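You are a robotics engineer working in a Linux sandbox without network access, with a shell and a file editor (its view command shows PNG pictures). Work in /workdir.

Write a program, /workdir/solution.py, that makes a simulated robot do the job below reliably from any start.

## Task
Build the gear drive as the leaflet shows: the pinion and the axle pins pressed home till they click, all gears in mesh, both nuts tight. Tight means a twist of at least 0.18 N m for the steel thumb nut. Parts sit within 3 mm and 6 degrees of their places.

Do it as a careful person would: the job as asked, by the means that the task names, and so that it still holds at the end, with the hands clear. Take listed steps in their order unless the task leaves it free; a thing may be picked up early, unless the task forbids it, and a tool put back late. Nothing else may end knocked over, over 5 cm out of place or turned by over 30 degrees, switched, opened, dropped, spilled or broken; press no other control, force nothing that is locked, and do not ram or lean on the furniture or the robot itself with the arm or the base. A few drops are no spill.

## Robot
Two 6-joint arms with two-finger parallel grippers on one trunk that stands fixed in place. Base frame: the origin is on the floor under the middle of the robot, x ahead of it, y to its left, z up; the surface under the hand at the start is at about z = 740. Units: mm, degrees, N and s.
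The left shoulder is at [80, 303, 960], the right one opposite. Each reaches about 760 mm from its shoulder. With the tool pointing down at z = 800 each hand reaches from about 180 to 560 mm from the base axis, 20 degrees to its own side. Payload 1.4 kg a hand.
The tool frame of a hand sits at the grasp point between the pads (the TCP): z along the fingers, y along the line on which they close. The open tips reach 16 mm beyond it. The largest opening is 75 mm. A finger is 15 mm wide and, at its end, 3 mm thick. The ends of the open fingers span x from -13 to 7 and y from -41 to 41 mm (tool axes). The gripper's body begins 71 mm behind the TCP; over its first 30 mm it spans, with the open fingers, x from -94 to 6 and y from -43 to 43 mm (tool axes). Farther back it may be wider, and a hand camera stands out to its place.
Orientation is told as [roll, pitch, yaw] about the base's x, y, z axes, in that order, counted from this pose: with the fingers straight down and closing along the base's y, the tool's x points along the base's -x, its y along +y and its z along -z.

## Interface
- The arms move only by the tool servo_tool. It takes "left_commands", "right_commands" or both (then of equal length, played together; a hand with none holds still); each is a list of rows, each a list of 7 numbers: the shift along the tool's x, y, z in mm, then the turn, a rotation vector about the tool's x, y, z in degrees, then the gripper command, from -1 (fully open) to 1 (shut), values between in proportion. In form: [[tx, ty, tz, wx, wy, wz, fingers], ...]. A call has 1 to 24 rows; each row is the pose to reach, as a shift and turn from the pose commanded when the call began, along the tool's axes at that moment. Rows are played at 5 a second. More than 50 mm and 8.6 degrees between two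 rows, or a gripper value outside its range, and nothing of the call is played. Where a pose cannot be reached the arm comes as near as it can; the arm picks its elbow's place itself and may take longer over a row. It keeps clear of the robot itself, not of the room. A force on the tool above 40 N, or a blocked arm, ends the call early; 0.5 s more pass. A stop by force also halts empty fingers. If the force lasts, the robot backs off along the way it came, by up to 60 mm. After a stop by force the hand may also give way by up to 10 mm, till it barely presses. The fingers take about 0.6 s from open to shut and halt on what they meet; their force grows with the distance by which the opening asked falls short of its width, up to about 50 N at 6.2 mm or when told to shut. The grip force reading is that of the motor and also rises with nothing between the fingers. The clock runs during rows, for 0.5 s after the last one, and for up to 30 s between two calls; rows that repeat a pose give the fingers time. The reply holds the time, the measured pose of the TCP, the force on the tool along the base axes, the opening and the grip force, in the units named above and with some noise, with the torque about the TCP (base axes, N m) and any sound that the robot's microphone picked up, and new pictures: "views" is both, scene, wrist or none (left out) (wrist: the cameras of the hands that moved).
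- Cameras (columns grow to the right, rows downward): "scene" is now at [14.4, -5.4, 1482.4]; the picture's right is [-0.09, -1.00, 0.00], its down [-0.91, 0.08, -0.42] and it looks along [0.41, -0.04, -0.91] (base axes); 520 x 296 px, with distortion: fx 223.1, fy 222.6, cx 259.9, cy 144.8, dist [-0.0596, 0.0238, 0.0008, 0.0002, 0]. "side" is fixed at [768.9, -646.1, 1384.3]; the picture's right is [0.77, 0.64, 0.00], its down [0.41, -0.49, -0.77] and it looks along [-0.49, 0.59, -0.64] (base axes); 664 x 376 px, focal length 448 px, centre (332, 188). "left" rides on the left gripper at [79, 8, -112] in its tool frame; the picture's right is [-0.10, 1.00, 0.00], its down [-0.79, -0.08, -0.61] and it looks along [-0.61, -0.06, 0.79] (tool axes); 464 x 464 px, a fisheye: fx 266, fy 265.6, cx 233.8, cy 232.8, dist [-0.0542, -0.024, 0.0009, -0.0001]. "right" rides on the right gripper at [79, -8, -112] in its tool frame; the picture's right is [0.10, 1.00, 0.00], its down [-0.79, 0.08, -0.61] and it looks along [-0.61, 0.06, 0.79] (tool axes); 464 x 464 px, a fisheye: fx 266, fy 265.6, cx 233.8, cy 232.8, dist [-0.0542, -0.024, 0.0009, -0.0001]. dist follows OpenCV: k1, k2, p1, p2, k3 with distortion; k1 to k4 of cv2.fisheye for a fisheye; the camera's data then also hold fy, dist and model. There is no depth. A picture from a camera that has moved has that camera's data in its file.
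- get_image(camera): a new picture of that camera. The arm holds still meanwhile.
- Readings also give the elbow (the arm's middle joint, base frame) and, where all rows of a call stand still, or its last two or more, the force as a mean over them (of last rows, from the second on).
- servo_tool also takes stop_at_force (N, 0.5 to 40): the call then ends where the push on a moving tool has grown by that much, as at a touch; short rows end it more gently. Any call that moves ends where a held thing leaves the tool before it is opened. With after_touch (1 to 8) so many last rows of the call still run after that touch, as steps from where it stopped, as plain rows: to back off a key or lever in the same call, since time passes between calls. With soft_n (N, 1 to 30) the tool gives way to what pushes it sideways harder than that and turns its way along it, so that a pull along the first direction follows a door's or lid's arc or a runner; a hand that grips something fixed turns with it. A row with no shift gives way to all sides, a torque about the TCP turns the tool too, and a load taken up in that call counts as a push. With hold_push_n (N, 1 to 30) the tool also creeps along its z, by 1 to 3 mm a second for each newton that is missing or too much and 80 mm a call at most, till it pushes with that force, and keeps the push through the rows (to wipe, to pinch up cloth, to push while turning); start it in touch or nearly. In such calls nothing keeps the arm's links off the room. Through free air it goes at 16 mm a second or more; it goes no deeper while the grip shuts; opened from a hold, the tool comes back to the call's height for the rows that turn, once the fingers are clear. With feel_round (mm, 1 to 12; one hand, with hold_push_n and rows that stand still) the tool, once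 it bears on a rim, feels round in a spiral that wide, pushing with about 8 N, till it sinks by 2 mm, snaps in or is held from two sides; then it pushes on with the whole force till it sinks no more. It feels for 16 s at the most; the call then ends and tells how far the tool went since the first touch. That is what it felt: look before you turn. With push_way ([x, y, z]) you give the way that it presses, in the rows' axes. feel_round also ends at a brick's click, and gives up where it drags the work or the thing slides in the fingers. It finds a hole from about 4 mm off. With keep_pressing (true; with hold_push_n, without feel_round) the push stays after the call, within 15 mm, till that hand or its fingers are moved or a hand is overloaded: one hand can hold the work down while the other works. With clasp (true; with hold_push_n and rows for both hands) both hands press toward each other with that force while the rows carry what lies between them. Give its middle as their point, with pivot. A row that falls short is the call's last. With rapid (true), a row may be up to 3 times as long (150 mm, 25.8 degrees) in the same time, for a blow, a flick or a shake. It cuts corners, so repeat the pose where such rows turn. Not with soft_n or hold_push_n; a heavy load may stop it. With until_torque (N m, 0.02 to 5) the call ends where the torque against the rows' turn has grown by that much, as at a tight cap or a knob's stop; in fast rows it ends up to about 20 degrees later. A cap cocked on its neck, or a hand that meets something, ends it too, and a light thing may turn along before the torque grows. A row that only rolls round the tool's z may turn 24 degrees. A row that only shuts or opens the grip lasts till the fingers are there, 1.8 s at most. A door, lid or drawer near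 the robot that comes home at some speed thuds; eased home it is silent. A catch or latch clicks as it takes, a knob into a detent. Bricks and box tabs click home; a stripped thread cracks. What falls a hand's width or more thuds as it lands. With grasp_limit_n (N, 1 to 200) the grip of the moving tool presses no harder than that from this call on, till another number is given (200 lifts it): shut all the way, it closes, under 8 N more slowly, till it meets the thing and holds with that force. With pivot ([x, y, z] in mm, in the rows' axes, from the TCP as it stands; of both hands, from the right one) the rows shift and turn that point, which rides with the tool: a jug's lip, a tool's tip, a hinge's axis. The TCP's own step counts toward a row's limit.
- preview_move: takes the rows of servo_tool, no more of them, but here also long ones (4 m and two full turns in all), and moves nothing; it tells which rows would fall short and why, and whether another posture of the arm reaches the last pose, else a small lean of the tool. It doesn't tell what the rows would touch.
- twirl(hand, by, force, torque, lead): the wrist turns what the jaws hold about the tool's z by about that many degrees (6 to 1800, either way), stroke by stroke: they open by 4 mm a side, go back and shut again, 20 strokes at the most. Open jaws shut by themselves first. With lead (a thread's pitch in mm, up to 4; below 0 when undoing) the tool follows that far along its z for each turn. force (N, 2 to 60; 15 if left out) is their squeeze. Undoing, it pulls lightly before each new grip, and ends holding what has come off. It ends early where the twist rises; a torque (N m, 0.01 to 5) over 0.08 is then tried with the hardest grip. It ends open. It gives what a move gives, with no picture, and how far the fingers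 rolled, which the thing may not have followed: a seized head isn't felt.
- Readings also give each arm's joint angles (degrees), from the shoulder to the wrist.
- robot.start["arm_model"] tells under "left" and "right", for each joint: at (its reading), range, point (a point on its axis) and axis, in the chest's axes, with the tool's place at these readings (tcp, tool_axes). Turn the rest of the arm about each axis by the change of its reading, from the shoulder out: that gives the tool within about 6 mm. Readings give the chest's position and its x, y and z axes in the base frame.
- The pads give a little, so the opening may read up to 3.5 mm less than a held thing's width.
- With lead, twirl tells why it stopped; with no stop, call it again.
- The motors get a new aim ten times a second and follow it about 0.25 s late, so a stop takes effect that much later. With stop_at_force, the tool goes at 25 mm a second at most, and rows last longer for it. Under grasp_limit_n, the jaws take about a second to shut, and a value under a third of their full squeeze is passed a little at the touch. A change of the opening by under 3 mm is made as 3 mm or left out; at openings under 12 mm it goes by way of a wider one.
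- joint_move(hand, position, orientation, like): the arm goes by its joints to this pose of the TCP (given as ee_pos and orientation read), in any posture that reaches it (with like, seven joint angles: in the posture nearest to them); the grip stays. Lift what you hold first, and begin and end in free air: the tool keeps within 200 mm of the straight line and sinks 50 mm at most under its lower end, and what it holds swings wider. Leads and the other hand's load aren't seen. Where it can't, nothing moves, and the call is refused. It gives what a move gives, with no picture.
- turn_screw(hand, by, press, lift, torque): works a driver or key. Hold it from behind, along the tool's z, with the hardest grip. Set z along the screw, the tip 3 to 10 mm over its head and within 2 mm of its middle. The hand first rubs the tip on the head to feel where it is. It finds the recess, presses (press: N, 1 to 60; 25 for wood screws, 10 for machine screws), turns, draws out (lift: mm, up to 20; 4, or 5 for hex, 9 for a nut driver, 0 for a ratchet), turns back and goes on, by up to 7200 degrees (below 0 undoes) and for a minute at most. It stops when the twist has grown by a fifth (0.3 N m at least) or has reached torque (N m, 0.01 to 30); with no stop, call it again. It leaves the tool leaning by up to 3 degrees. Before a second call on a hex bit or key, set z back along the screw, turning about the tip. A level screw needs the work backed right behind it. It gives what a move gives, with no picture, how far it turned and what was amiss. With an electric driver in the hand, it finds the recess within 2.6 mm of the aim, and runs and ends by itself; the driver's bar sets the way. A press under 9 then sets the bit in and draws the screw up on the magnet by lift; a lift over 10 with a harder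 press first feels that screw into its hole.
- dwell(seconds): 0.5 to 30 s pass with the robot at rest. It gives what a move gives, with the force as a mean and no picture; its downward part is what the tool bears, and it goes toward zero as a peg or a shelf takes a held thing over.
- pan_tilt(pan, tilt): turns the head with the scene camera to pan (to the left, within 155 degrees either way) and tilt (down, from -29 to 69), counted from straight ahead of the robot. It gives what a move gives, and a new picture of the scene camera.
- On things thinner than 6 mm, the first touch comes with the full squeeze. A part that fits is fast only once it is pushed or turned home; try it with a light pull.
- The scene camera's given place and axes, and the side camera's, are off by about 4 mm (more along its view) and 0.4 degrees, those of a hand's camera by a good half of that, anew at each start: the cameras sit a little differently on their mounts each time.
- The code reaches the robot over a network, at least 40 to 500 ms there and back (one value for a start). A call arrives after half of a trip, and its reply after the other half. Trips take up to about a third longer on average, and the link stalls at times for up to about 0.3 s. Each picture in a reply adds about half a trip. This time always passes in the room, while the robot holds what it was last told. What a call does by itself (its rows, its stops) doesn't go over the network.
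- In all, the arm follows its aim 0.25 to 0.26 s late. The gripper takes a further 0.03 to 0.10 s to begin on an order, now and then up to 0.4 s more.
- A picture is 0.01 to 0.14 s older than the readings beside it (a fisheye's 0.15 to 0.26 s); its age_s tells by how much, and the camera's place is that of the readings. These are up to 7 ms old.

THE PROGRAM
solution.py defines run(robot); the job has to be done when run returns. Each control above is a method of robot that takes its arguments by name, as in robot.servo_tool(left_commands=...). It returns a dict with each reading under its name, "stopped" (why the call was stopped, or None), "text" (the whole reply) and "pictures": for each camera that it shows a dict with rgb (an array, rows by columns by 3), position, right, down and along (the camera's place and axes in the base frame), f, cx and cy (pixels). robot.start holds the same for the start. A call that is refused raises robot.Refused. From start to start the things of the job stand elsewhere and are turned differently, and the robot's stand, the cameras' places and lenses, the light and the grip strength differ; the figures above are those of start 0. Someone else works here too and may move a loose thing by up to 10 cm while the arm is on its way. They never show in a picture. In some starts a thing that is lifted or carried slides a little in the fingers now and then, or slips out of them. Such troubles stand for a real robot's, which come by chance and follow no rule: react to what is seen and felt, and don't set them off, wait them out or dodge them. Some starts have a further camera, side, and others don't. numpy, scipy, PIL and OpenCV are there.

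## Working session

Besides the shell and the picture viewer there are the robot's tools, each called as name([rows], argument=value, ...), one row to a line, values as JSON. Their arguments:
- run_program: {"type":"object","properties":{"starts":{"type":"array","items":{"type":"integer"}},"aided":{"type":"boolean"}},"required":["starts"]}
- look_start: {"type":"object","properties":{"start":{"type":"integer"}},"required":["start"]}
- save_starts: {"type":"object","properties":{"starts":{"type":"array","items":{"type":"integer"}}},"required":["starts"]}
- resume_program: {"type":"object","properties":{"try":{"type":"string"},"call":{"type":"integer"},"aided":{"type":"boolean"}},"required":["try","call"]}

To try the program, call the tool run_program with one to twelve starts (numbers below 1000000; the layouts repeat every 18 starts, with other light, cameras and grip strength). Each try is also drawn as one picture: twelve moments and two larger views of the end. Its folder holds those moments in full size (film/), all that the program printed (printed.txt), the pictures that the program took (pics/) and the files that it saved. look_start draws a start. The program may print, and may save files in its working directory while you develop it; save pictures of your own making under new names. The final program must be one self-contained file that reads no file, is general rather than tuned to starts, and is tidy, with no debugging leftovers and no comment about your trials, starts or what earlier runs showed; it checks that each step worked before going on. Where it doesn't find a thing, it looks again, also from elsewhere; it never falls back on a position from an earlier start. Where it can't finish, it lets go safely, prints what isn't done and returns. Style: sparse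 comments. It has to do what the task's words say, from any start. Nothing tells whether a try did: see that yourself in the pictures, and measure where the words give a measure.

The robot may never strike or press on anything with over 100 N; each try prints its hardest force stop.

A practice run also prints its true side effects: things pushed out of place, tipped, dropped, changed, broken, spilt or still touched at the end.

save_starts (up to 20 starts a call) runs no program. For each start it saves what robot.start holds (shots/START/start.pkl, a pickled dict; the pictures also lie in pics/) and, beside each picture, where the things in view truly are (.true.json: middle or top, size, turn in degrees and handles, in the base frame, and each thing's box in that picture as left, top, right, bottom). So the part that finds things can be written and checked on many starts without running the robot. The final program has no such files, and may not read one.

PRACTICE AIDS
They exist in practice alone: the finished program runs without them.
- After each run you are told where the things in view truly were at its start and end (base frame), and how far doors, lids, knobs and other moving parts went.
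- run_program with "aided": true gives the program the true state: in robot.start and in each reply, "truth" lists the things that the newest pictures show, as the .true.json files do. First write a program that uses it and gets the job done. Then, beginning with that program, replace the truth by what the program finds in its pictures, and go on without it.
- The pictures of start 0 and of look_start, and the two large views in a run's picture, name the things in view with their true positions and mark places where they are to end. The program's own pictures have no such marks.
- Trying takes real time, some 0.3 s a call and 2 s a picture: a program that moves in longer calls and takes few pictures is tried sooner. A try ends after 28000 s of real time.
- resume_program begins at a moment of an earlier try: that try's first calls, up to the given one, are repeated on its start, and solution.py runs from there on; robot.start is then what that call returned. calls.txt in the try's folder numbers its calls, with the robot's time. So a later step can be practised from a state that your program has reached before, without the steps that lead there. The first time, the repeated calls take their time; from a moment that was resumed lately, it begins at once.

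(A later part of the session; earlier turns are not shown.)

```bash
cd /workdir; cat src/k_job.py src/l_run.py
```

```text
# ---------------------------------------------------------------- the job

BAR_TOP = DECK + SLEEVE.height + BAR.height
PRESSES = (10, 15, 20, 25, 30)
SEARCH = [(0, 0), (0, 0), (1.2, 0), (-1.2, 0), (0, 0), (2.4, 0), (-2.4, 0), (0, 1), (0, -1), (3.6, 0), (-3.6, 0),
          (1.4, 1), (-1.4, -1), (1.4, -1), (-1.4, 1), (4.8, 0), (-4.8, 0)]
SNUG, TIGHT = 0.1, 0.31
STRIDE = 360 / 52


class Builder(Worker):
    """The steps of the leaflet."""

    def push_home(self, arm, seat):
        """Lowers the held part and presses it till it clicks or is down; tells whether it is safe to let go."""
        def over():
            trace('home', self.foot(arm)[:3, 3] - seat.pose[:3, 3], lean(self.foot(arm)), arm.force, arm.heard)
            return self.height(arm) - seat.pose[2, 3]

        shape, goal = arm.held.shape, self.hand_at(arm, seat, hand_yaw(arm.pose))
        with suppress(Trouble):
            arm.glide(goal, 4)
            if seat.clicks:
                for force in PRESSES:
                    if 'snap' not in arm.heard:
                        arm.press(goal, force)
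            elif over() > 1.2:
                for turn in (0, 4, -4, 8, -8, 0) if shape.teeth else (0, 1.5, -1.5, 0):
                    arm.press(seat.pose @ spin(turn / len(shape.feet)) @ inverse(seat.pose) @ goal, 4)
                    if over() < 3:
                        break
        return over() < max(2.5, seat.lift - 11) or 'snap' in arm.heard

    def feel_height(self, arm, seat):
        """Corrects the part's pose in the hand while it stands on the mouth.

        The more aslant it is seen, the more a wrong height has also put it off sideways.
        """
        held, above = arm.held, self.height(arm) - seat.mouth
        if abs(above) > 1.8 and len(held.shape.feet) == 1:
            reach = 1 + lean(FINGERS_DOWN @ held.pose) / 5
            scan = np.outer(np.linspace(-reach, reach, 2 * int(reach) + 1), (1, 0, 0))
            lower = held.pose @ frame(-above * UP)
            held.pose = held.taken = self.sight_held(arm, arm.view(), lower, (reach, 0.4, 0.4, 0.3, 0.6, 1.5), scan)[0]
            held.felt = True
            trace('felt', above, untwist(inverse(lower) @ held.pose))

    def insert(self, arm, seat):
        """Brings the held part past the mouth, trying spots round the likeliest one, and pushes it down."""
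        yaw = self.bring(arm, seat)
        self.check_hold(arm)
        arm.settle(raised(self.hand_at(arm, seat, yaw), seat.lift + 6), 1.2)
        self.check_hold(arm)
        for attempt, aside in enumerate(SEARCH):
            goal = frame(moved(spin(yaw), (*aside, 0))) @ self.hand_at(arm, seat, yaw)
            if attempt or norm(arm.miss(goal)[:2]) > 0.6:
                arm.settle(raised(goal, seat.lift + 6), 0.65)
            for depth in (10, 14):
                arm.glide(raised(goal, seat.lift - depth), 1.4, look=True)
                if not 1 < seat.mouth - self.height(arm) < seat.depth:
                    break
            self.check_hold(arm)
            trace('insert', attempt, self.foot(arm)[:2, 3] - seat.pose[:2, 3], self.height(arm) - seat.mouth, lean(self.foot(arm)), arm.force)
            if self.height(arm) < seat.mouth - seat.depth:
                if self.push_home(arm, seat):
                    return
                arm.rest(look=True)
            self.feel_height(arm, seat)
            arm.glide(raised(arm.pose, max(9, seat.mouth + 7 - self.height(arm))), 3, hold=0)
        raise Trouble(f'the {arm.held.shape.name} does not go in')

    def inspect(self, shape, seat, view=None, heights=(0,)):
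        """The part as pictures show it on its mate, or None. The first picture is searched at these heights."""
        for scatter in (None, 0, 60):
            if scatter is not None:
                view, heights = self.look_at(seat.pose[:2, 3], None, 150, scatter), np.arange(0, seat.lift + 1, 5)
            if view:
                guesses = [Thing(shape, raised(seat.pose, height), True) for height in heights]
                pose, found = max((self.sight(view, guess, (0.8, 0.8, 2.5, 0.3, 0.3, 3)) for guess in guesses),
                                  key=lambda pair: pair[1].share)
                trace('inspect', pose[:3, 3] - seat.pose[:3, 3], heading(pose), found.share)
                if found.share > SURE:
                    return Thing(shape, frame(pose[:3, 3], heading(pose) * UP), True)
        return None

    def thread(self, shape, seat, thing):
        """Gets the part down on its mate, taking hold of it again if it is there as thing; gives the arm."""
        if thing is None:
            arm = self.fetch(shape, seat)
            arm.heard = ''
            self.insert(arm, seat)
            return arm
        grasp = self.plan(thing, seat)
        if grasp.arm is None:
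            raise Trouble(f'the {shape.name} cannot be gripped where it is')
        self.pick(grasp)
        grasp.arm.heard = ''
        self.push_home(grasp.arm, seat)
        return grasp.arm

    def fallen_on(self, shape, seat):
        """The part, if it has slipped out of the fingers onto its mate."""
        for lost in self.things:
            if lost.lost and norm(lost.pose[:2, 3] - seat.pose[:2, 3]) < 12 and (thing := self.inspect(shape, seat)):
                self.things[self.things.index(lost)] = thing
                self.wanted[shape.name] -= 1
                return thing
        return None

    def leave(self, arm, seat):
        """Lets go of the part on its mate; gives it as a thing, as it is seen or else as it was felt."""
        shape, height = arm.held.shape, max(0, self.height(arm) - seat.pose[2, 3])
        felt = Thing(shape, frame(seat.pose[:3, 3] + height * UP, heading(self.foot(arm)) * UP), True)
        self.release(arm)
        thing = self.inspect(shape, seat, self.look(arm), {0, height} if height > 3 else (0,)) or felt
        if height < 1.5 and thing.pose[2, 3] < seat.pose[2, 3] + 4:
            thing.pose[2, 3] = seat.pose[2, 3]
        self.things.append(thing)
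        return thing

    def place(self, shape, seat):
        """Puts a part on its seat and makes sure that it is home; gives it as a thing."""
        thing, clicked, presses = None, not seat.clicks, 0
        for _ in range(9):
            try:
                arm = self.thread(shape, seat, thing)
            except Trouble as trouble:
                trace('TROUBLE', trouble)
                why = trouble
                for arm in self.arms:
                    arm.mishaps.append(arm.pose)
                self.recover()
                thing = thing or self.fallen_on(shape, seat)
            else:
                clicked, presses = clicked or 'snap' in arm.heard, presses + 1
                thing, why = self.leave(arm, seat), Trouble(f'the {shape.name} does not go home')
            if thing and thing.pose[2, 3] < seat.pose[2, 3] + 2.2 and (clicked or presses > 2):
                thing.pose[2, 3] = seat.pose[2, 3]
                return thing
        raise why

    def sweep(self, nut):
        """The arm, tilt and yaws of the widest easy stroke round a nut."""
        grip, yaws = NUT.grips[0], np.arange(0, 360, STRIDE)
        best = (-np.inf, None, 0, None)
        for arm in self.arms:
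            for tilt in TILTS[1:9]:
                hands = frame(nut.pose[:3, 3]) @ grip.hand(yaws, np.full(len(yaws), tilt))
                costs = self.effort(arm, hands, 16, grip.width + 12, [nut])
                for count in range(5, 24, 3):
                    means = np.mean([np.roll(costs, k) for k in range(count)], 0)
                    score = 30 * np.log(count) - means.min() - abs(tilt)
                    if score > best[0]:
                        best = (score, arm, tilt, yaws[means.argmin()] - STRIDE * np.arange(count))
        if best[1] is None:
            raise Trouble('no hand can turn the nut')
        return best[1:]

    def wind(self, arm, nut, idle):
        """Turns the gripped nut on by small steps while it resists; gives the most twist that the arm felt."""
        centre, start, most = frame(nut.pose[:3, 3]), arm.pose, -np.inf
        for step in range(1, 13):
            arm.follow([arm.joints_for(centre @ spin(-3.5 * step) @ inverse(centre) @ start)], hold=3)
            torque = arm.torque[2] + np.cross(arm.pose[:3, 3] - nut.pose[:3, 3], arm.force)[2] / 1000
            trace('wind', step, torque, idle, (arm.aim - arm.motors)[5], arm.force, arm.opening)
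            most = max(most, torque)
            if not SNUG < most - idle < TIGHT:
                break
        return most

    def run_down(self, nut):
        """Turns a nut stroke by stroke with a light grip till it resists, then tightens it with the full grip."""
        def check_grip():
            if abs(arm.opening - grip.width + 1) > 3:
                raise Trouble('the fingers are not round the nut')

        arm, tilt, yaws = self.sweep(nut)
        grip, idle, resisted = NUT.grips[0], [0.05], False
        trace('sweep', arm.side, tilt, yaws[0], yaws[-1])
        hands, opening = grip.hand(yaws, np.full(len(yaws), tilt)), grip.width + 12
        drops = (yaws[0] - yaws) / 360 * THREAD_PITCH
        self.use(arm)
        start = frame(nut.pose[:3, 3]) @ hands[0]
        self.travel(arm, arm.chain.reach(raised(start, 16))[0], settle=True, look=True, opening=opening)
        for stroke in range(int(11 * THREAD_PITCH / drops[-1])):
            seen, found = self.sight(self.look(arm), nut, (0.5, 0.5, 2, 0.2, 0.2, 1))
            if found.share > SURE:
                nut.pose[2, 3] = np.clip(0.6 * nut.pose[2, 3] + 0.4 * (seen[2, 3] - 0.8), BAR_TOP, THREAD_TOP)
            poses = frame(nut.pose[:3, 3]) @ hands
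            if stroke == 0:
                arm.glide(poses[0], 2)
            if norm(arm.miss(poses[0])) > 2.5:
                arm.settle(poses[0], 1.5)
            trace('stroke', stroke, nut.pose[2, 3], seen[2, 3], found.share, arm.miss(poses[0]))
            testing = stroke < 3 or resisted or nut.pose[2, 3] < BAR_TOP + 1.5
            arm.rest(opening=0, hold=3, grasp_limit_n=200 if testing else 20)
            check_grip()
            load = self.wind(arm, nut, np.median(idle)) - np.median(idle) if testing else 0
            if load >= TIGHT:
                self.let_go(arm, opening, 25)
                return
            resisted = True
            if load <= SNUG:
                idle += [np.median(idle) + load] if testing else []
                ahead = wrapped(yaws - hand_yaw(arm.pose)) < -2
                with suppress(Trouble):
                    arm.follow(arm.chain.reach(raised(poses, -1.5 - drops))[0][ahead], hold=1,
                               grasp_limit_n=20, until_torque=0.15)
                    resisted = False
                check_grip()
            done = np.argmin(abs(wrapped(yaws - hand_yaw(arm.pose))))
            trace('turned', yaws[0] - yaws[done], resisted, arm.torque[2], arm.reply['stopped'])
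            nut.pose[2, 3] = max(BAR_TOP, nut.pose[2, 3] - drops[done])
            arm.rest(opening=opening, hold=3)
            arm.follow(arm.chain.reach(frame(nut.pose[:3, 3]) @ hands)[0][max(done - 1, 0)::-1], look=True)
        raise Trouble('the nut does not get tight')

    def fit_motor(self):
        self.driver = self.place(MOTOR, Seat(frame((RING, 0, DECK)), RING_TOP, 360))

    def fit_pinion(self):
        shaft = moved(self.driver.pose, (SHAFT, 0, 0))[:2]
        self.driver = self.place(PINION, Seat(frame((*shaft, DECK + 26)), DECK + 35.5, depth=3.5, clicks=True))

    def fit_pin(self, k):
        self.place(PIN, Seat(frame((SOCKETS[k], 0, DECK)), SOCKET_TOP, depth=1.8, clicks=True))

    def fit_spacer(self, k):
        self.place(SPACERS[k], Seat(frame((SOCKETS[k], 0, SOCKET_TOP)), DECK + PIN.height))

    def fit_gear(self, k):
        turn = -wrapped(heading(self.driver.pose) - 180, 36) * 10 / 26
        pose = frame((SOCKETS[k], 0, SOCKET_TOP + SPACERS[k].height), turn * UP)
        self.driver = self.place(GEARS[k], Seat(pose, DECK + PIN.height, 360 / 26))

    def fit_sleeve(self, k):
        self.place(SLEEVE, Seat(frame((STUDS[k], 0, DECK)), STUD_TOP))

    def fit_bar(self):
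        self.place(BAR, Seat(frame((0, 0, BAR_TOP - BAR.height)), STUD_TOP, 360))

    def fit_nut(self, k):
        nut = self.place(NUT, Seat(frame((STUDS[k], 0, THREAD_TOP)), STUD_TOP))
        nut.pose[:2, 3] = STUDS[k], 0
        for attempt in range(5):
            try:
                self.run_down(nut)
                break
            except Trouble as trouble:
                trace('TROUBLE', trouble)
                if attempt == 4:
                    raise
                self.recover()
        if nut.pose[2, 3] > BAR_TOP + 3:
            raise Trouble('the nut has jammed above the bar')

    def steps(self):
        return ([('the motor', self.fit_motor), ('the pinion', self.fit_pinion)]
                + [(f'axle pin {k + 1}', partial(self.fit_pin, k)) for k in range(3)]
                + [(f'the {SPACERS[k].name}', partial(self.fit_spacer, k)) for k in range(3)]
                + [(f'the {GEARS[k].name}', partial(self.fit_gear, k)) for k in range(3)]
                + [(f'sleeve {k + 1}', partial(self.fit_sleeve, k)) for k in range(2)]
                + [('the bridge bar', self.fit_bar)]
                + [(f'thumb nut {k + 1}', partial(self.fit_nut, k)) for k in range(2)])


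def run(robot):
    builder = Builder(robot)
    steps = builder.steps()
    try:
        builder.prepare()
        while steps:
            _, step = steps[0]
            step()
            del steps[0]
    except Trouble as trouble:
        print(f'Stopped: {trouble}. Not fitted:', ', '.join(name for name, _ in steps))
    try:
        builder.recover()
    except Trouble as trouble:
        print(f'The hands are not empty: {trouble}.')
```

```bash
cd /workdir; cat src/i_bench.py; cat dev/wrap.py dev/x6.py dev/x11.py dev/x12.py dev/lg.sh
```

```text
# ---------------------------------------------------------------- the workplace

HOME = np.array([-35, -8, 104, 76, 90, 0.0])
SURE, LIKELY = 0.45, 0.52
ON_MAT = (3, 3, 0.7, 0.2, 0.2, 3)


@dataclass(eq=False)
class Thing:
    """A thing is fixed if it is not to be fetched, lost if it is not at its pose, astray if it has fallen over."""
    shape: Shape
    pose: np.ndarray
    fixed: bool = False
    lost: bool = False
    astray: bool = False

    def gap(self, points):
        return cylinder_gap(moved(inverse(self.pose), points.reshape(-1, 3)), self.shape.cylinders).reshape(points.shape[:-1])


class Bench:
    """Both arms and what is known of the things before them."""

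    def __init__(self, robot):
        self.robot = robot
        self.arms = [Arm(robot, 'left'), Arm(robot, 'right')]
        self.plate = Thing(Plate(), np.eye(4), True)
        self.things = []
        self.wanted = dict(KIT)
        self.random = np.random.default_rng(0)

    def gap(self, arm, poses, opening, without=(), load=None):
        """The least room round the hand in each of these poses, the mat aside."""
        points = hand_points(round(opening))
        if load:
            points = np.vstack([points, moved(load.pose, surface(load.shape.cylinders))])
        points = moved(np.reshape(poses, (-1, 4, 4)), points)
        gaps = room_gap(points, arm.chain.base)
        for thing in [self.plate] + self.things:
            if thing not in without:
                near = (norm(points - thing.pose[:3, 3]) < extent(thing.shape) + 25)
                gaps[near] = np.minimum(gaps[near], thing.gap(points[near]))
        return gaps.min(1, initial=25)

    def lowest(self, arm, poses, opening=None):
        points = hand_points(round(arm.opening if opening is None else opening))
        if arm.held:
            points = np.vstack([points, moved(arm.held.pose, surface(arm.held.shape.cylinders))])
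        return moved(poses, points)[..., 2].min(-1)

    def above(self, arm, pose, height):
        """A pose this much higher; beside the plinth it is also farther from that."""
        beside = moved(inverse(arm.chain.base), pose[:3, 3])[0] < PLINTH[1, 0] + 40
        aside = np.multiply.outer(beside * np.minimum(0.75 * height, 27), arm.chain.stand[:3, 0])
        return frame(aside) @ raised(pose, height)

    def way_up(self, arm, joints, floor):
        """Joints that lift the hand and its load above floor, straight up as far as that goes."""
        path, pose = [joints], arm.chain.pose(joints)
        heights = np.arange(20, floor - self.lowest(arm, pose) + 20, 20)
        if len(heights):
            for higher, solved in zip(*arm.chain.solve(self.above(arm, pose, heights), joints)):
                if not (solved and higher[2] > 28):
                    break
                path.append(higher)
        while self.lowest(arm, arm.chain.pose(path[-1])) < floor - 1 and len(path) < 30:
            path.append(np.minimum(path[-1] + (0, -3, 0, 3, 0, 0), arm.chain.limits[:, 1] - 3))
        return path

    def travel(self, arm, goal, settle=False, **options):
        """Moves to these joints over everything that stands in the way."""
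        ending = arm.run_up(goal) if settle else [goal]
        opening = max(arm.opening, options.get('opening') or 0)
        for floor in (80, 115, 160, 210):
            up, down = self.way_up(arm, arm.joints, floor), self.way_up(arm, ending[0], floor)
            count = int(abs(down[-1] - up[-1]).max() / 1.5) + 2
            across = arm.chain.pose(np.linspace(up[-1], down[-1], count))
            if min(self.gap(arm, across, opening, load=arm.held).min(), self.lowest(arm, across).min()) > 16:
                break
        else:
            raise Trouble(f'there is no free way for the {arm.side} arm')
        shares = (1 - np.cos(np.linspace(0, np.pi, count // 4 + 2)[1:, None])) / 2
        arm.follow(up[1:] + list(up[-1] + shares * (down[-1] - up[-1])) + down[-2::-1] + list(ending[1:]),
                   learn=settle, **options)

    def park(self, arm):
        if abs(arm.joints - HOME).max() > 5:
            self.travel(arm, HOME, hold=0)
            arm.jump(HOME)

    def use(self, arm):
        for other in self.arms:
            if other is not arm:
                self.park(other)

    def unhidden(self, thing, edges, eye):
        """The edges of a thing that no other thing hides."""
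        for other in [self.plate] + self.things:
            if other is not thing and not other.lost:
                to_other = inverse(other.pose) @ thing.pose
                wider = np.array(other.shape.cylinders, float) + (0, 0, 1, 0, 0.5)
                edges = edges[~blocked(moved(to_other, edges[:, :3]), moved(to_other, eye), wider)]
        return edges

    def sight_plate(self, arm, view):
        """Corrects the arm's model by where the picture shows the plate."""
        cov = arm.chain.doubt(arm.joints, arm.mount)[1]
        vague = np.trace(cov[:3, :3]) > 30
        for attempt in range(8 if vague else 1):
            start = self.random.multivariate_normal(np.zeros(6), cov) if attempt else None
            found = fit(view, lambda eye, coarse: self.unhidden(self.plate, Plate().edges(eye, coarse), eye),
                        lambda values: inverse(view.pose @ twist(values)), cov, start)
            if found.share > 0.65 and found.hits.sum() > (120 if vague else 40):
                arm.chain.learn(arm.joints, arm.mount, found.values, found.cov)
                view.pose = arm.pose @ arm.mount
                return True
        return False

    def showing(self, view, thing):
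        """The share of a thing's edges that a picture can show."""
        pose = inverse(view.pose) @ thing.pose
        edges = thing.shape.edges(inverse(pose)[:3, 3], True)
        free = self.unhidden(thing, edges, inverse(pose)[:3, 3])
        return view.shows(moved(pose, free[:, :3])).sum() / len(edges)

    def sight(self, view, thing, spread, fresh=False):
        """Where the picture shows a standing thing, and how well it fits there."""
        pose, found = measure(view, thing.shape,
                              lambda eye, coarse: self.unhidden(thing, thing.shape.edges(eye, coarse), eye),
                              inverse(view.pose) @ thing.pose, spread, fresh=fresh)
        return view.pose @ pose, found

    def confirm(self, views, thing, fresh=False):
        """Checks a loose thing in its best picture and corrects its pose. Gives the share of edges found."""
        ranks = [(self.showing(view, thing), norm(view.pose[:3, 3] - thing.pose[:3, 3]), view) for view in views]
        showing, distance, view = max(ranks, key=lambda rank: rank[0] ** 2 / rank[1])
        if showing < 0.55 or distance > 480:
            return None
        pose, found = max((self.sight(view, thing, ON_MAT, anew) for anew in {fresh, fresh or thing.shape.keyed}),
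                          key=lambda pair: pair[1].hits.sum())
        if thing.shape is NUT and distance < 260:
            seen, upturned = measure(view, NUT, NUT.upturned_edges, inverse(view.pose) @ thing.pose, ON_MAT)
            if upturned.share > max(found.share, 0.65):
                thing.pose, thing.astray = frame((*(view.pose @ seen)[:2, 3], NUT.height), (0, 180, 0)), True
                return upturned.share
        if found.share > SURE:
            thing.pose = frame((*pose[:2, 3], thing.pose[2, 3]), heading(pose) * UP)
        return found.share

    def update(self, views, near=np.inf, strict=True):
        """Checks the loose things in these pictures, and searches them for what is missing."""
        def least(shape):
            return shape.certain if strict else LIKELY

        for thing in self.things:
            distance = min(norm(view.pose[:3, 3] - thing.pose[:3, 3]) for view in views)
            if distance < near and not (thing.fixed or thing.astray):
                share = self.confirm(views, thing)
                thing.lost = thing.lost if share is None else share < (least(thing.shape) if thing.lost else SURE)
        for shape in PARTS:
            count = self.wanted[shape.name]
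            missing = count - len(self.loose(shape))
            if missing <= 0:
                continue
            finds = []
            for score, pose in [pair for pair in candidates(shape, views) if self.vacant(pair[1][:3, 3])][:missing + 3]:
                thing = Thing(shape, pose)
                share = self.confirm(views, thing, fresh=True) or 0
                if share > least(shape) and score * share > 0.22:
                    finds.append((score * share, thing))
            for _, thing in sorted(finds, key=lambda pair: -pair[0]):
                if len(self.loose(shape)) < count and self.vacant(thing.pose[:3, 3]):
                    self.register(thing)

    def register(self, thing):
        """Takes in a find, in place of the nearest lost thing of its kind."""
        if lost := self.lost(thing.shape):
            self.things.remove(min(lost, key=lambda other: norm(other.pose[:3, 3] - thing.pose[:3, 3])))
        self.things.append(thing)

    def lost(self, shape):
        return [thing for thing in self.things if thing.shape.name == shape.name and thing.lost]

    def loose(self, shape):
        return [thing for thing in self.things if thing.shape.name == shape.name and not (thing.fixed or thing.lost)]

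    def vacant(self, place):
        column = np.array([(*place[:2], z) for z in (3, 14)])
        return ((abs(place[0]) > 133 or abs(place[1]) > 48)
                and all(thing.lost or thing.gap(column).min() > 3 for thing in self.things))

    def viewpoints(self, arm, spots, tilts, height):
        """Joints from which the hand's camera sees one of these spots."""
        options = grid(range(len(spots)), np.arange(0, 360, 20), tilts)
        poses = hand_pose((0, 0, height), options[:, 1], options[:, 2])
        eyes, ways = moved(poses, arm.mount[None, :3, 3])[:, 0], poses[:, :3, :3] @ (-0.26, 0, 0.97)
        seen = eyes - ways * eyes[:, 2:] / ways[:, 2:]
        shifts = np.c_[np.array(spots, float)[options[:, 0].astype(int), :2] - seen[:, :2], np.zeros(len(seen))]
        poses = frame(shifts) @ poses
        joints, good = arm.chain.reach(poses)
        good &= ~behind_plinth(*(moved(inverse(arm.chain.base), points + shifts) for points in (seen, eyes)))
        good &= arm.misgiving(poses) < 0.7
        good[good] = (self.gap(arm, poses[good], 75) > 20) & (self.lowest(arm, poses[good], 75) > height - 45)
        return joints[good], options[good]

    def find_stand(self):
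        for arm in self.arms:
            arm.jump(HOME)
        for pan, tilt in ((0, 60), (15, 55), (-15, 55), (0, 45), (0, 68)):
            plate = find_plate(View(self.robot.pan_tilt(pan=pan, tilt=tilt)['pictures']['scene']), 745)
            if plate is not None:
                for arm in self.arms:
                    arm.chain.stand = arm.chain.base = inverse(plate)
                return
        raise Trouble('the base plate is not to be seen')

    def calibrate(self, arm):
        """Looks at the plate from the postures in which the arm's model is least sure."""
        self.use(arm)
        seen = mounted = 0
        for attempt in range(14):
            if seen < 2:
                joints, options = self.viewpoints(arm, [(0, 0)], (10, 25), 170)
                order = np.argsort(abs(wrapped(options[:, 1] - 90)) + abs(joints[:, 5]) / 2 + options[:, 2])
                goal = joints[order[attempt % len(order)]]
            else:
                joints, _ = self.viewpoints(arm, [(-50, 0), (50, 0)], (-15, 0, 20, 40), 135)
                goal = max(joints, key=lambda q: np.linalg.slogdet(arm.chain.doubt(q, arm.mount)[1])[1])
            self.travel(arm, goal, hold=4, look=True, opening=75)
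            view = arm.view()
            mounted += mounted < 3 and arm.fit_mount(view)
            seen += mounted and self.sight_plate(arm, view)
            if seen == 8:
                return
        if seen < 4:
            raise Trouble(f'the {arm.side} camera does not find the plate')


# ---- dev wrapper
import pickle, time, traceback
np.set_printoptions(suppress=True, precision=2, linewidth=190)
CALLS, VIEWS, FITS, DROP, DROP_W = [], [], [], [], [0]
import builtins
_log = open('log.txt', 'w')
def note(*a): builtins.print(*a, file=_log, flush=True)
def print(*a): note(*a); builtins.print(*a)
class Spy:
    def __init__(s, robot): s.robot = robot; s.start = robot.start; s.Refused = robot.Refused; s.n = 0; s.t = 0
    def __getattr__(s, name):
        if name.startswith('__') or name == 'robot': raise AttributeError(name)
        def f(**kw):
            key = [k for k in kw if k.endswith('_commands')]
            if DROP and name == 'servo_tool' and len(kw[key[0]]) > 8 and kw[key[0]][0][6] == 1:
                rows = np.array(kw[key[0]]); k = int(DROP.pop() * len(rows)); rows = rows[:k + 2]; rows[k:, 6] = 0 if DROP_W[0] < 30 else -1
                s.robot.servo_tool(**{key[0]: rows.tolist()}); s.n += 1; CALLS.append(CALLS[-1])
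                r = dict(s.robot.servo_tool(**{key[0]: [[0] * 6 + [1]] * 4}), stopped='practice drop')
            else: r = getattr(s.robot, name)(**kw)
            s.n += 1; s.t = r.get('time_s', s.t)
            CALLS.append((s.n, name, kw, {k: v for k, v in r.items() if k not in ('pictures', 'text')}))
            for k, v in r.items():
                if k not in s.start and 'mean force' not in k and 'joints allow' not in k and k != 'truth' and 'stops so far' not in k: note(f'   [{s.n}] {k}: {v}')
            return r
        return f
    def __getstate__(s): return {'n': s.n, 't': s.t}
    def __setstate__(s, d): s.__dict__.update(d)
_view = Arm.view
def view_(arm):
    v = _view(arm); v.n = len(VIEWS)
    VIEWS.append(dict(side=arm.side, joints=arm.joints.copy(), aim=arm.aim.copy(), opening=arm.opening, pic=arm.reply['pictures'][arm.side], prior=v.pose.copy(), view=v, call=arm.robot.n, cov=arm.chain.doubt(arm.joints, arm.mount)[1], truth=arm.reply.get('truth')))
    if len(VIEWS) > 3: shrink(VIEWS[-4])
    return v
def shrink(d):
    v = d.pop('view', None)
    if v is not None: d.update(pose=v.pose, mount=v.mount, held=v.held, gain=v.rgb.mean((0, 1)) / d['pic']['rgb'].mean((0, 1)))
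Arm.view = view_
_fit = fit
def fit(view, model, place, cov, *a, **kw):
    import sys
    f = _fit(view, model, place, cov, *a, **kw); M = place(f.values); who = sys._getframe(1)
    name = getattr(getattr(who.f_locals.get('thing'), 'shape', None), 'name', '')
    FITS.append(dict(n=getattr(view, 'n', -1), who=who.f_code.co_name, name=name, px=view.pixels(moved(M, f.edges[:, :3])), hits=f.hits, M=M, values=f.values, cov=f.cov, prior=cov))
    note(f'     fit v{FITS[-1]["n"]} {who.f_code.co_name} {name} {f.hits.sum()}/{len(f.hits)} {f.values} sd {np.sqrt(np.diag(f.cov))}')
    return f
def dump(bench=None):
    for d in VIEWS: shrink(d)
    arms = {a.side: dict(a.chain.__dict__, mount=a.mount, lags=a.lags) for a in bench.arms} if bench else None
    pickle.dump(dict(calls=CALLS, views=VIEWS, fits=FITS, arms=arms), open('log.pkl', 'wb'))
def trace(*a): note('  ', f"[{len(CALLS)}]", *[np.round(x, 2) if isinstance(x, (float, np.floating)) else x for x in a])
def save(b, name='state'):
    pickle.dump(dict(n=b.robot.n, things=[((PARTS + [HOLDER, STAND, RESTS]).index(t.shape), t.pose, t.fixed, t.lost, t.astray) for t in b.things], wanted=b.wanted, driver=getattr(b, 'driver', b.plate).pose,
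        arms=[dict(chain=a.chain.__dict__, **{k: getattr(a, k) for k in ('mount', 'mount_cov', 'lags', 'aim', 'grip')}) for a in b.arms]), open(name + '.pkl', 'wb'))
def restore(robot, D):
    S = PARTS + [HOLDER, STAND, RESTS]
    robot.start = dict(robot.start, pictures={s: dict(rgb=np.zeros((4, 4, 3)), f=1, cx=0, cy=0, right=(1, 0, 0), down=(0, 1, 0), along=(0, 0, 1), position=(0, 0, 0)) for s in ('left', 'right')})
    b = Builder(robot)
    b.things = [Thing(S[n], *r) for n, *r in D['things']]; b.wanted = D['wanted']; b.driver = Thing(None, D['driver'])
    for a, d in zip(b.arms, D['arms']):
        a.chain.__dict__.update(d.pop('chain')); a.__dict__.update(d); a.take(robot.start, a.aim)
    return b
def run(robot):
    robot = Spy(robot); b = Builder(robot); name = 'prepare'
    try:
        b.prepare(); note([(t.shape.name, t.pose[:2, 3].round().tolist()) for t in b.things])
        for k, (name, step) in enumerate(b.steps()):
            note('STEP', name, robot.t, robot.n); save(b, f'state{k}'); step()
        b.recover()
    except Trouble as e: print(name, e); note(traceback.format_exc())
    finally:
        import resource; note('rss', resource.getrusage(resource.RUSAGE_SELF).ru_maxrss // 1024); dump(b)


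def spoil(b, shape):
    if not b.loose(shape): raise Trouble("none")
    global TILTS
    keep, TILTS = TILTS, np.array([-35, 47])
    grasp = min((b.plan(t) for t in b.loose(shape)), key=lambda g: g.cost); TILTS = keep
    if grasp.arm is None: raise Trouble('no grasp')
    thing = grasp.thing; _, _, r, foot, top = max(shape.cylinders, key=lambda c: c[2])
    if shape.teeth: grasp.grip = Grip(2 * r - 1, 2.4, 14)
    b.pick(grasp); arm = grasp.arm; arm.glide(b.above(arm, arm.pose, 22), 4); held = arm.held
    held.pose = held.pose @ frame((0, 0, foot + top), (180, 0, 0)); held.grip = Pinch(held.grip.width, 0, 16)
    b.set_down(arm); note('SPOILT', shape.name, b.robot.n)


def run(robot):
    robot = Spy(robot); b = Builder(robot); rng = np.random.default_rng(int(abs(robot.start['left_ee_pos'][0]) * 10))
    try:
        b.prepare()
        jobs = [GEARS[0], PINION, PINION, SPACERS[0], GEARS[1]]
        for shape in [NUT, GEARS[2]] + [jobs[i] for i in rng.permutation(len(jobs))[:1]]:
            try: spoil(b, shape)
            except Trouble as e: note('NOT SPOILT', shape.name, e); b.recover(); continue
            for attempt in range(4):
                try:
                    things = b.seek(shape)
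                    if shape is NUT and not b.check_nuts(things): continue
                    strays = [t for t in things if t.astray]
                    if not strays: note('UPRIGHT', shape.name, b.all_found(shape), robot.n); break
                    g = b.plan_rescue(strays[0]); trace('rescue', g.cost, g.arm and g.arm.side, g.yaw, g.tilt, lean(strays[0].pose))
                    if g.arm is None: break
                    b.pick(g); g.arm.glide(b.above(g.arm, g.arm.pose, 22), 4); b.set_down(g.arm)
                except Trouble as e: note('TROUBLE', e); b.recover()
        b.recover()
    finally: dump(b)


def run(robot):
    robot = Spy(robot); b = Builder(robot); name = 'prepare'; rng = np.random.default_rng(int(abs(robot.start['left_ee_pos'][0]) * 10))
    bring = b.bring; todo = set()
    def dropping(arm, seat):
        if arm.held.shape.name in todo:
            todo.discard(arm.held.shape.name); DROP.append(rng.uniform(0.25, 0.8)); DROP_W[0] = arm.held.grip.width
        try: return bring(arm, seat)
        finally: DROP.clear()
    b.bring = dropping
    try:
        b.prepare(); note([(t.shape.name, t.pose[:2, 3].round().tolist()) for t in b.things])
        todo.update(rng.choice([s.name for s in [MOTOR, PINION, *SPACERS, *GEARS]], 2, replace=False))
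        for k, (name, step) in enumerate(b.steps()):
            note('STEP', name, robot.t, robot.n); save(b, f'state{k}')
            if name == 'thumb nut 1':
                try: spoil(b, NUT)
                except Trouble as e: note('NOT SPOILT', e); b.recover()
            if name == 'thumb nut 2': todo.add(NUT.name)
            step()
        b.recover()
    except Trouble as e: print(name, e); note(traceback.format_exc())
    finally: dump(b)
#!/bin/bash
# log without the fit lines: lg.sh 032_start4 [width]
f=/workdir/runs/$1/log.txt; [ -f $f ] || f=$(ls /workdir/runs/$1*/log.txt | head -1)
grep -v '^     fit' $f | grep -v '^\[(' | grep -v 'stops so far' | sed 's/array//g; s/  */ /g' | cut -c1-${2:-150}
```

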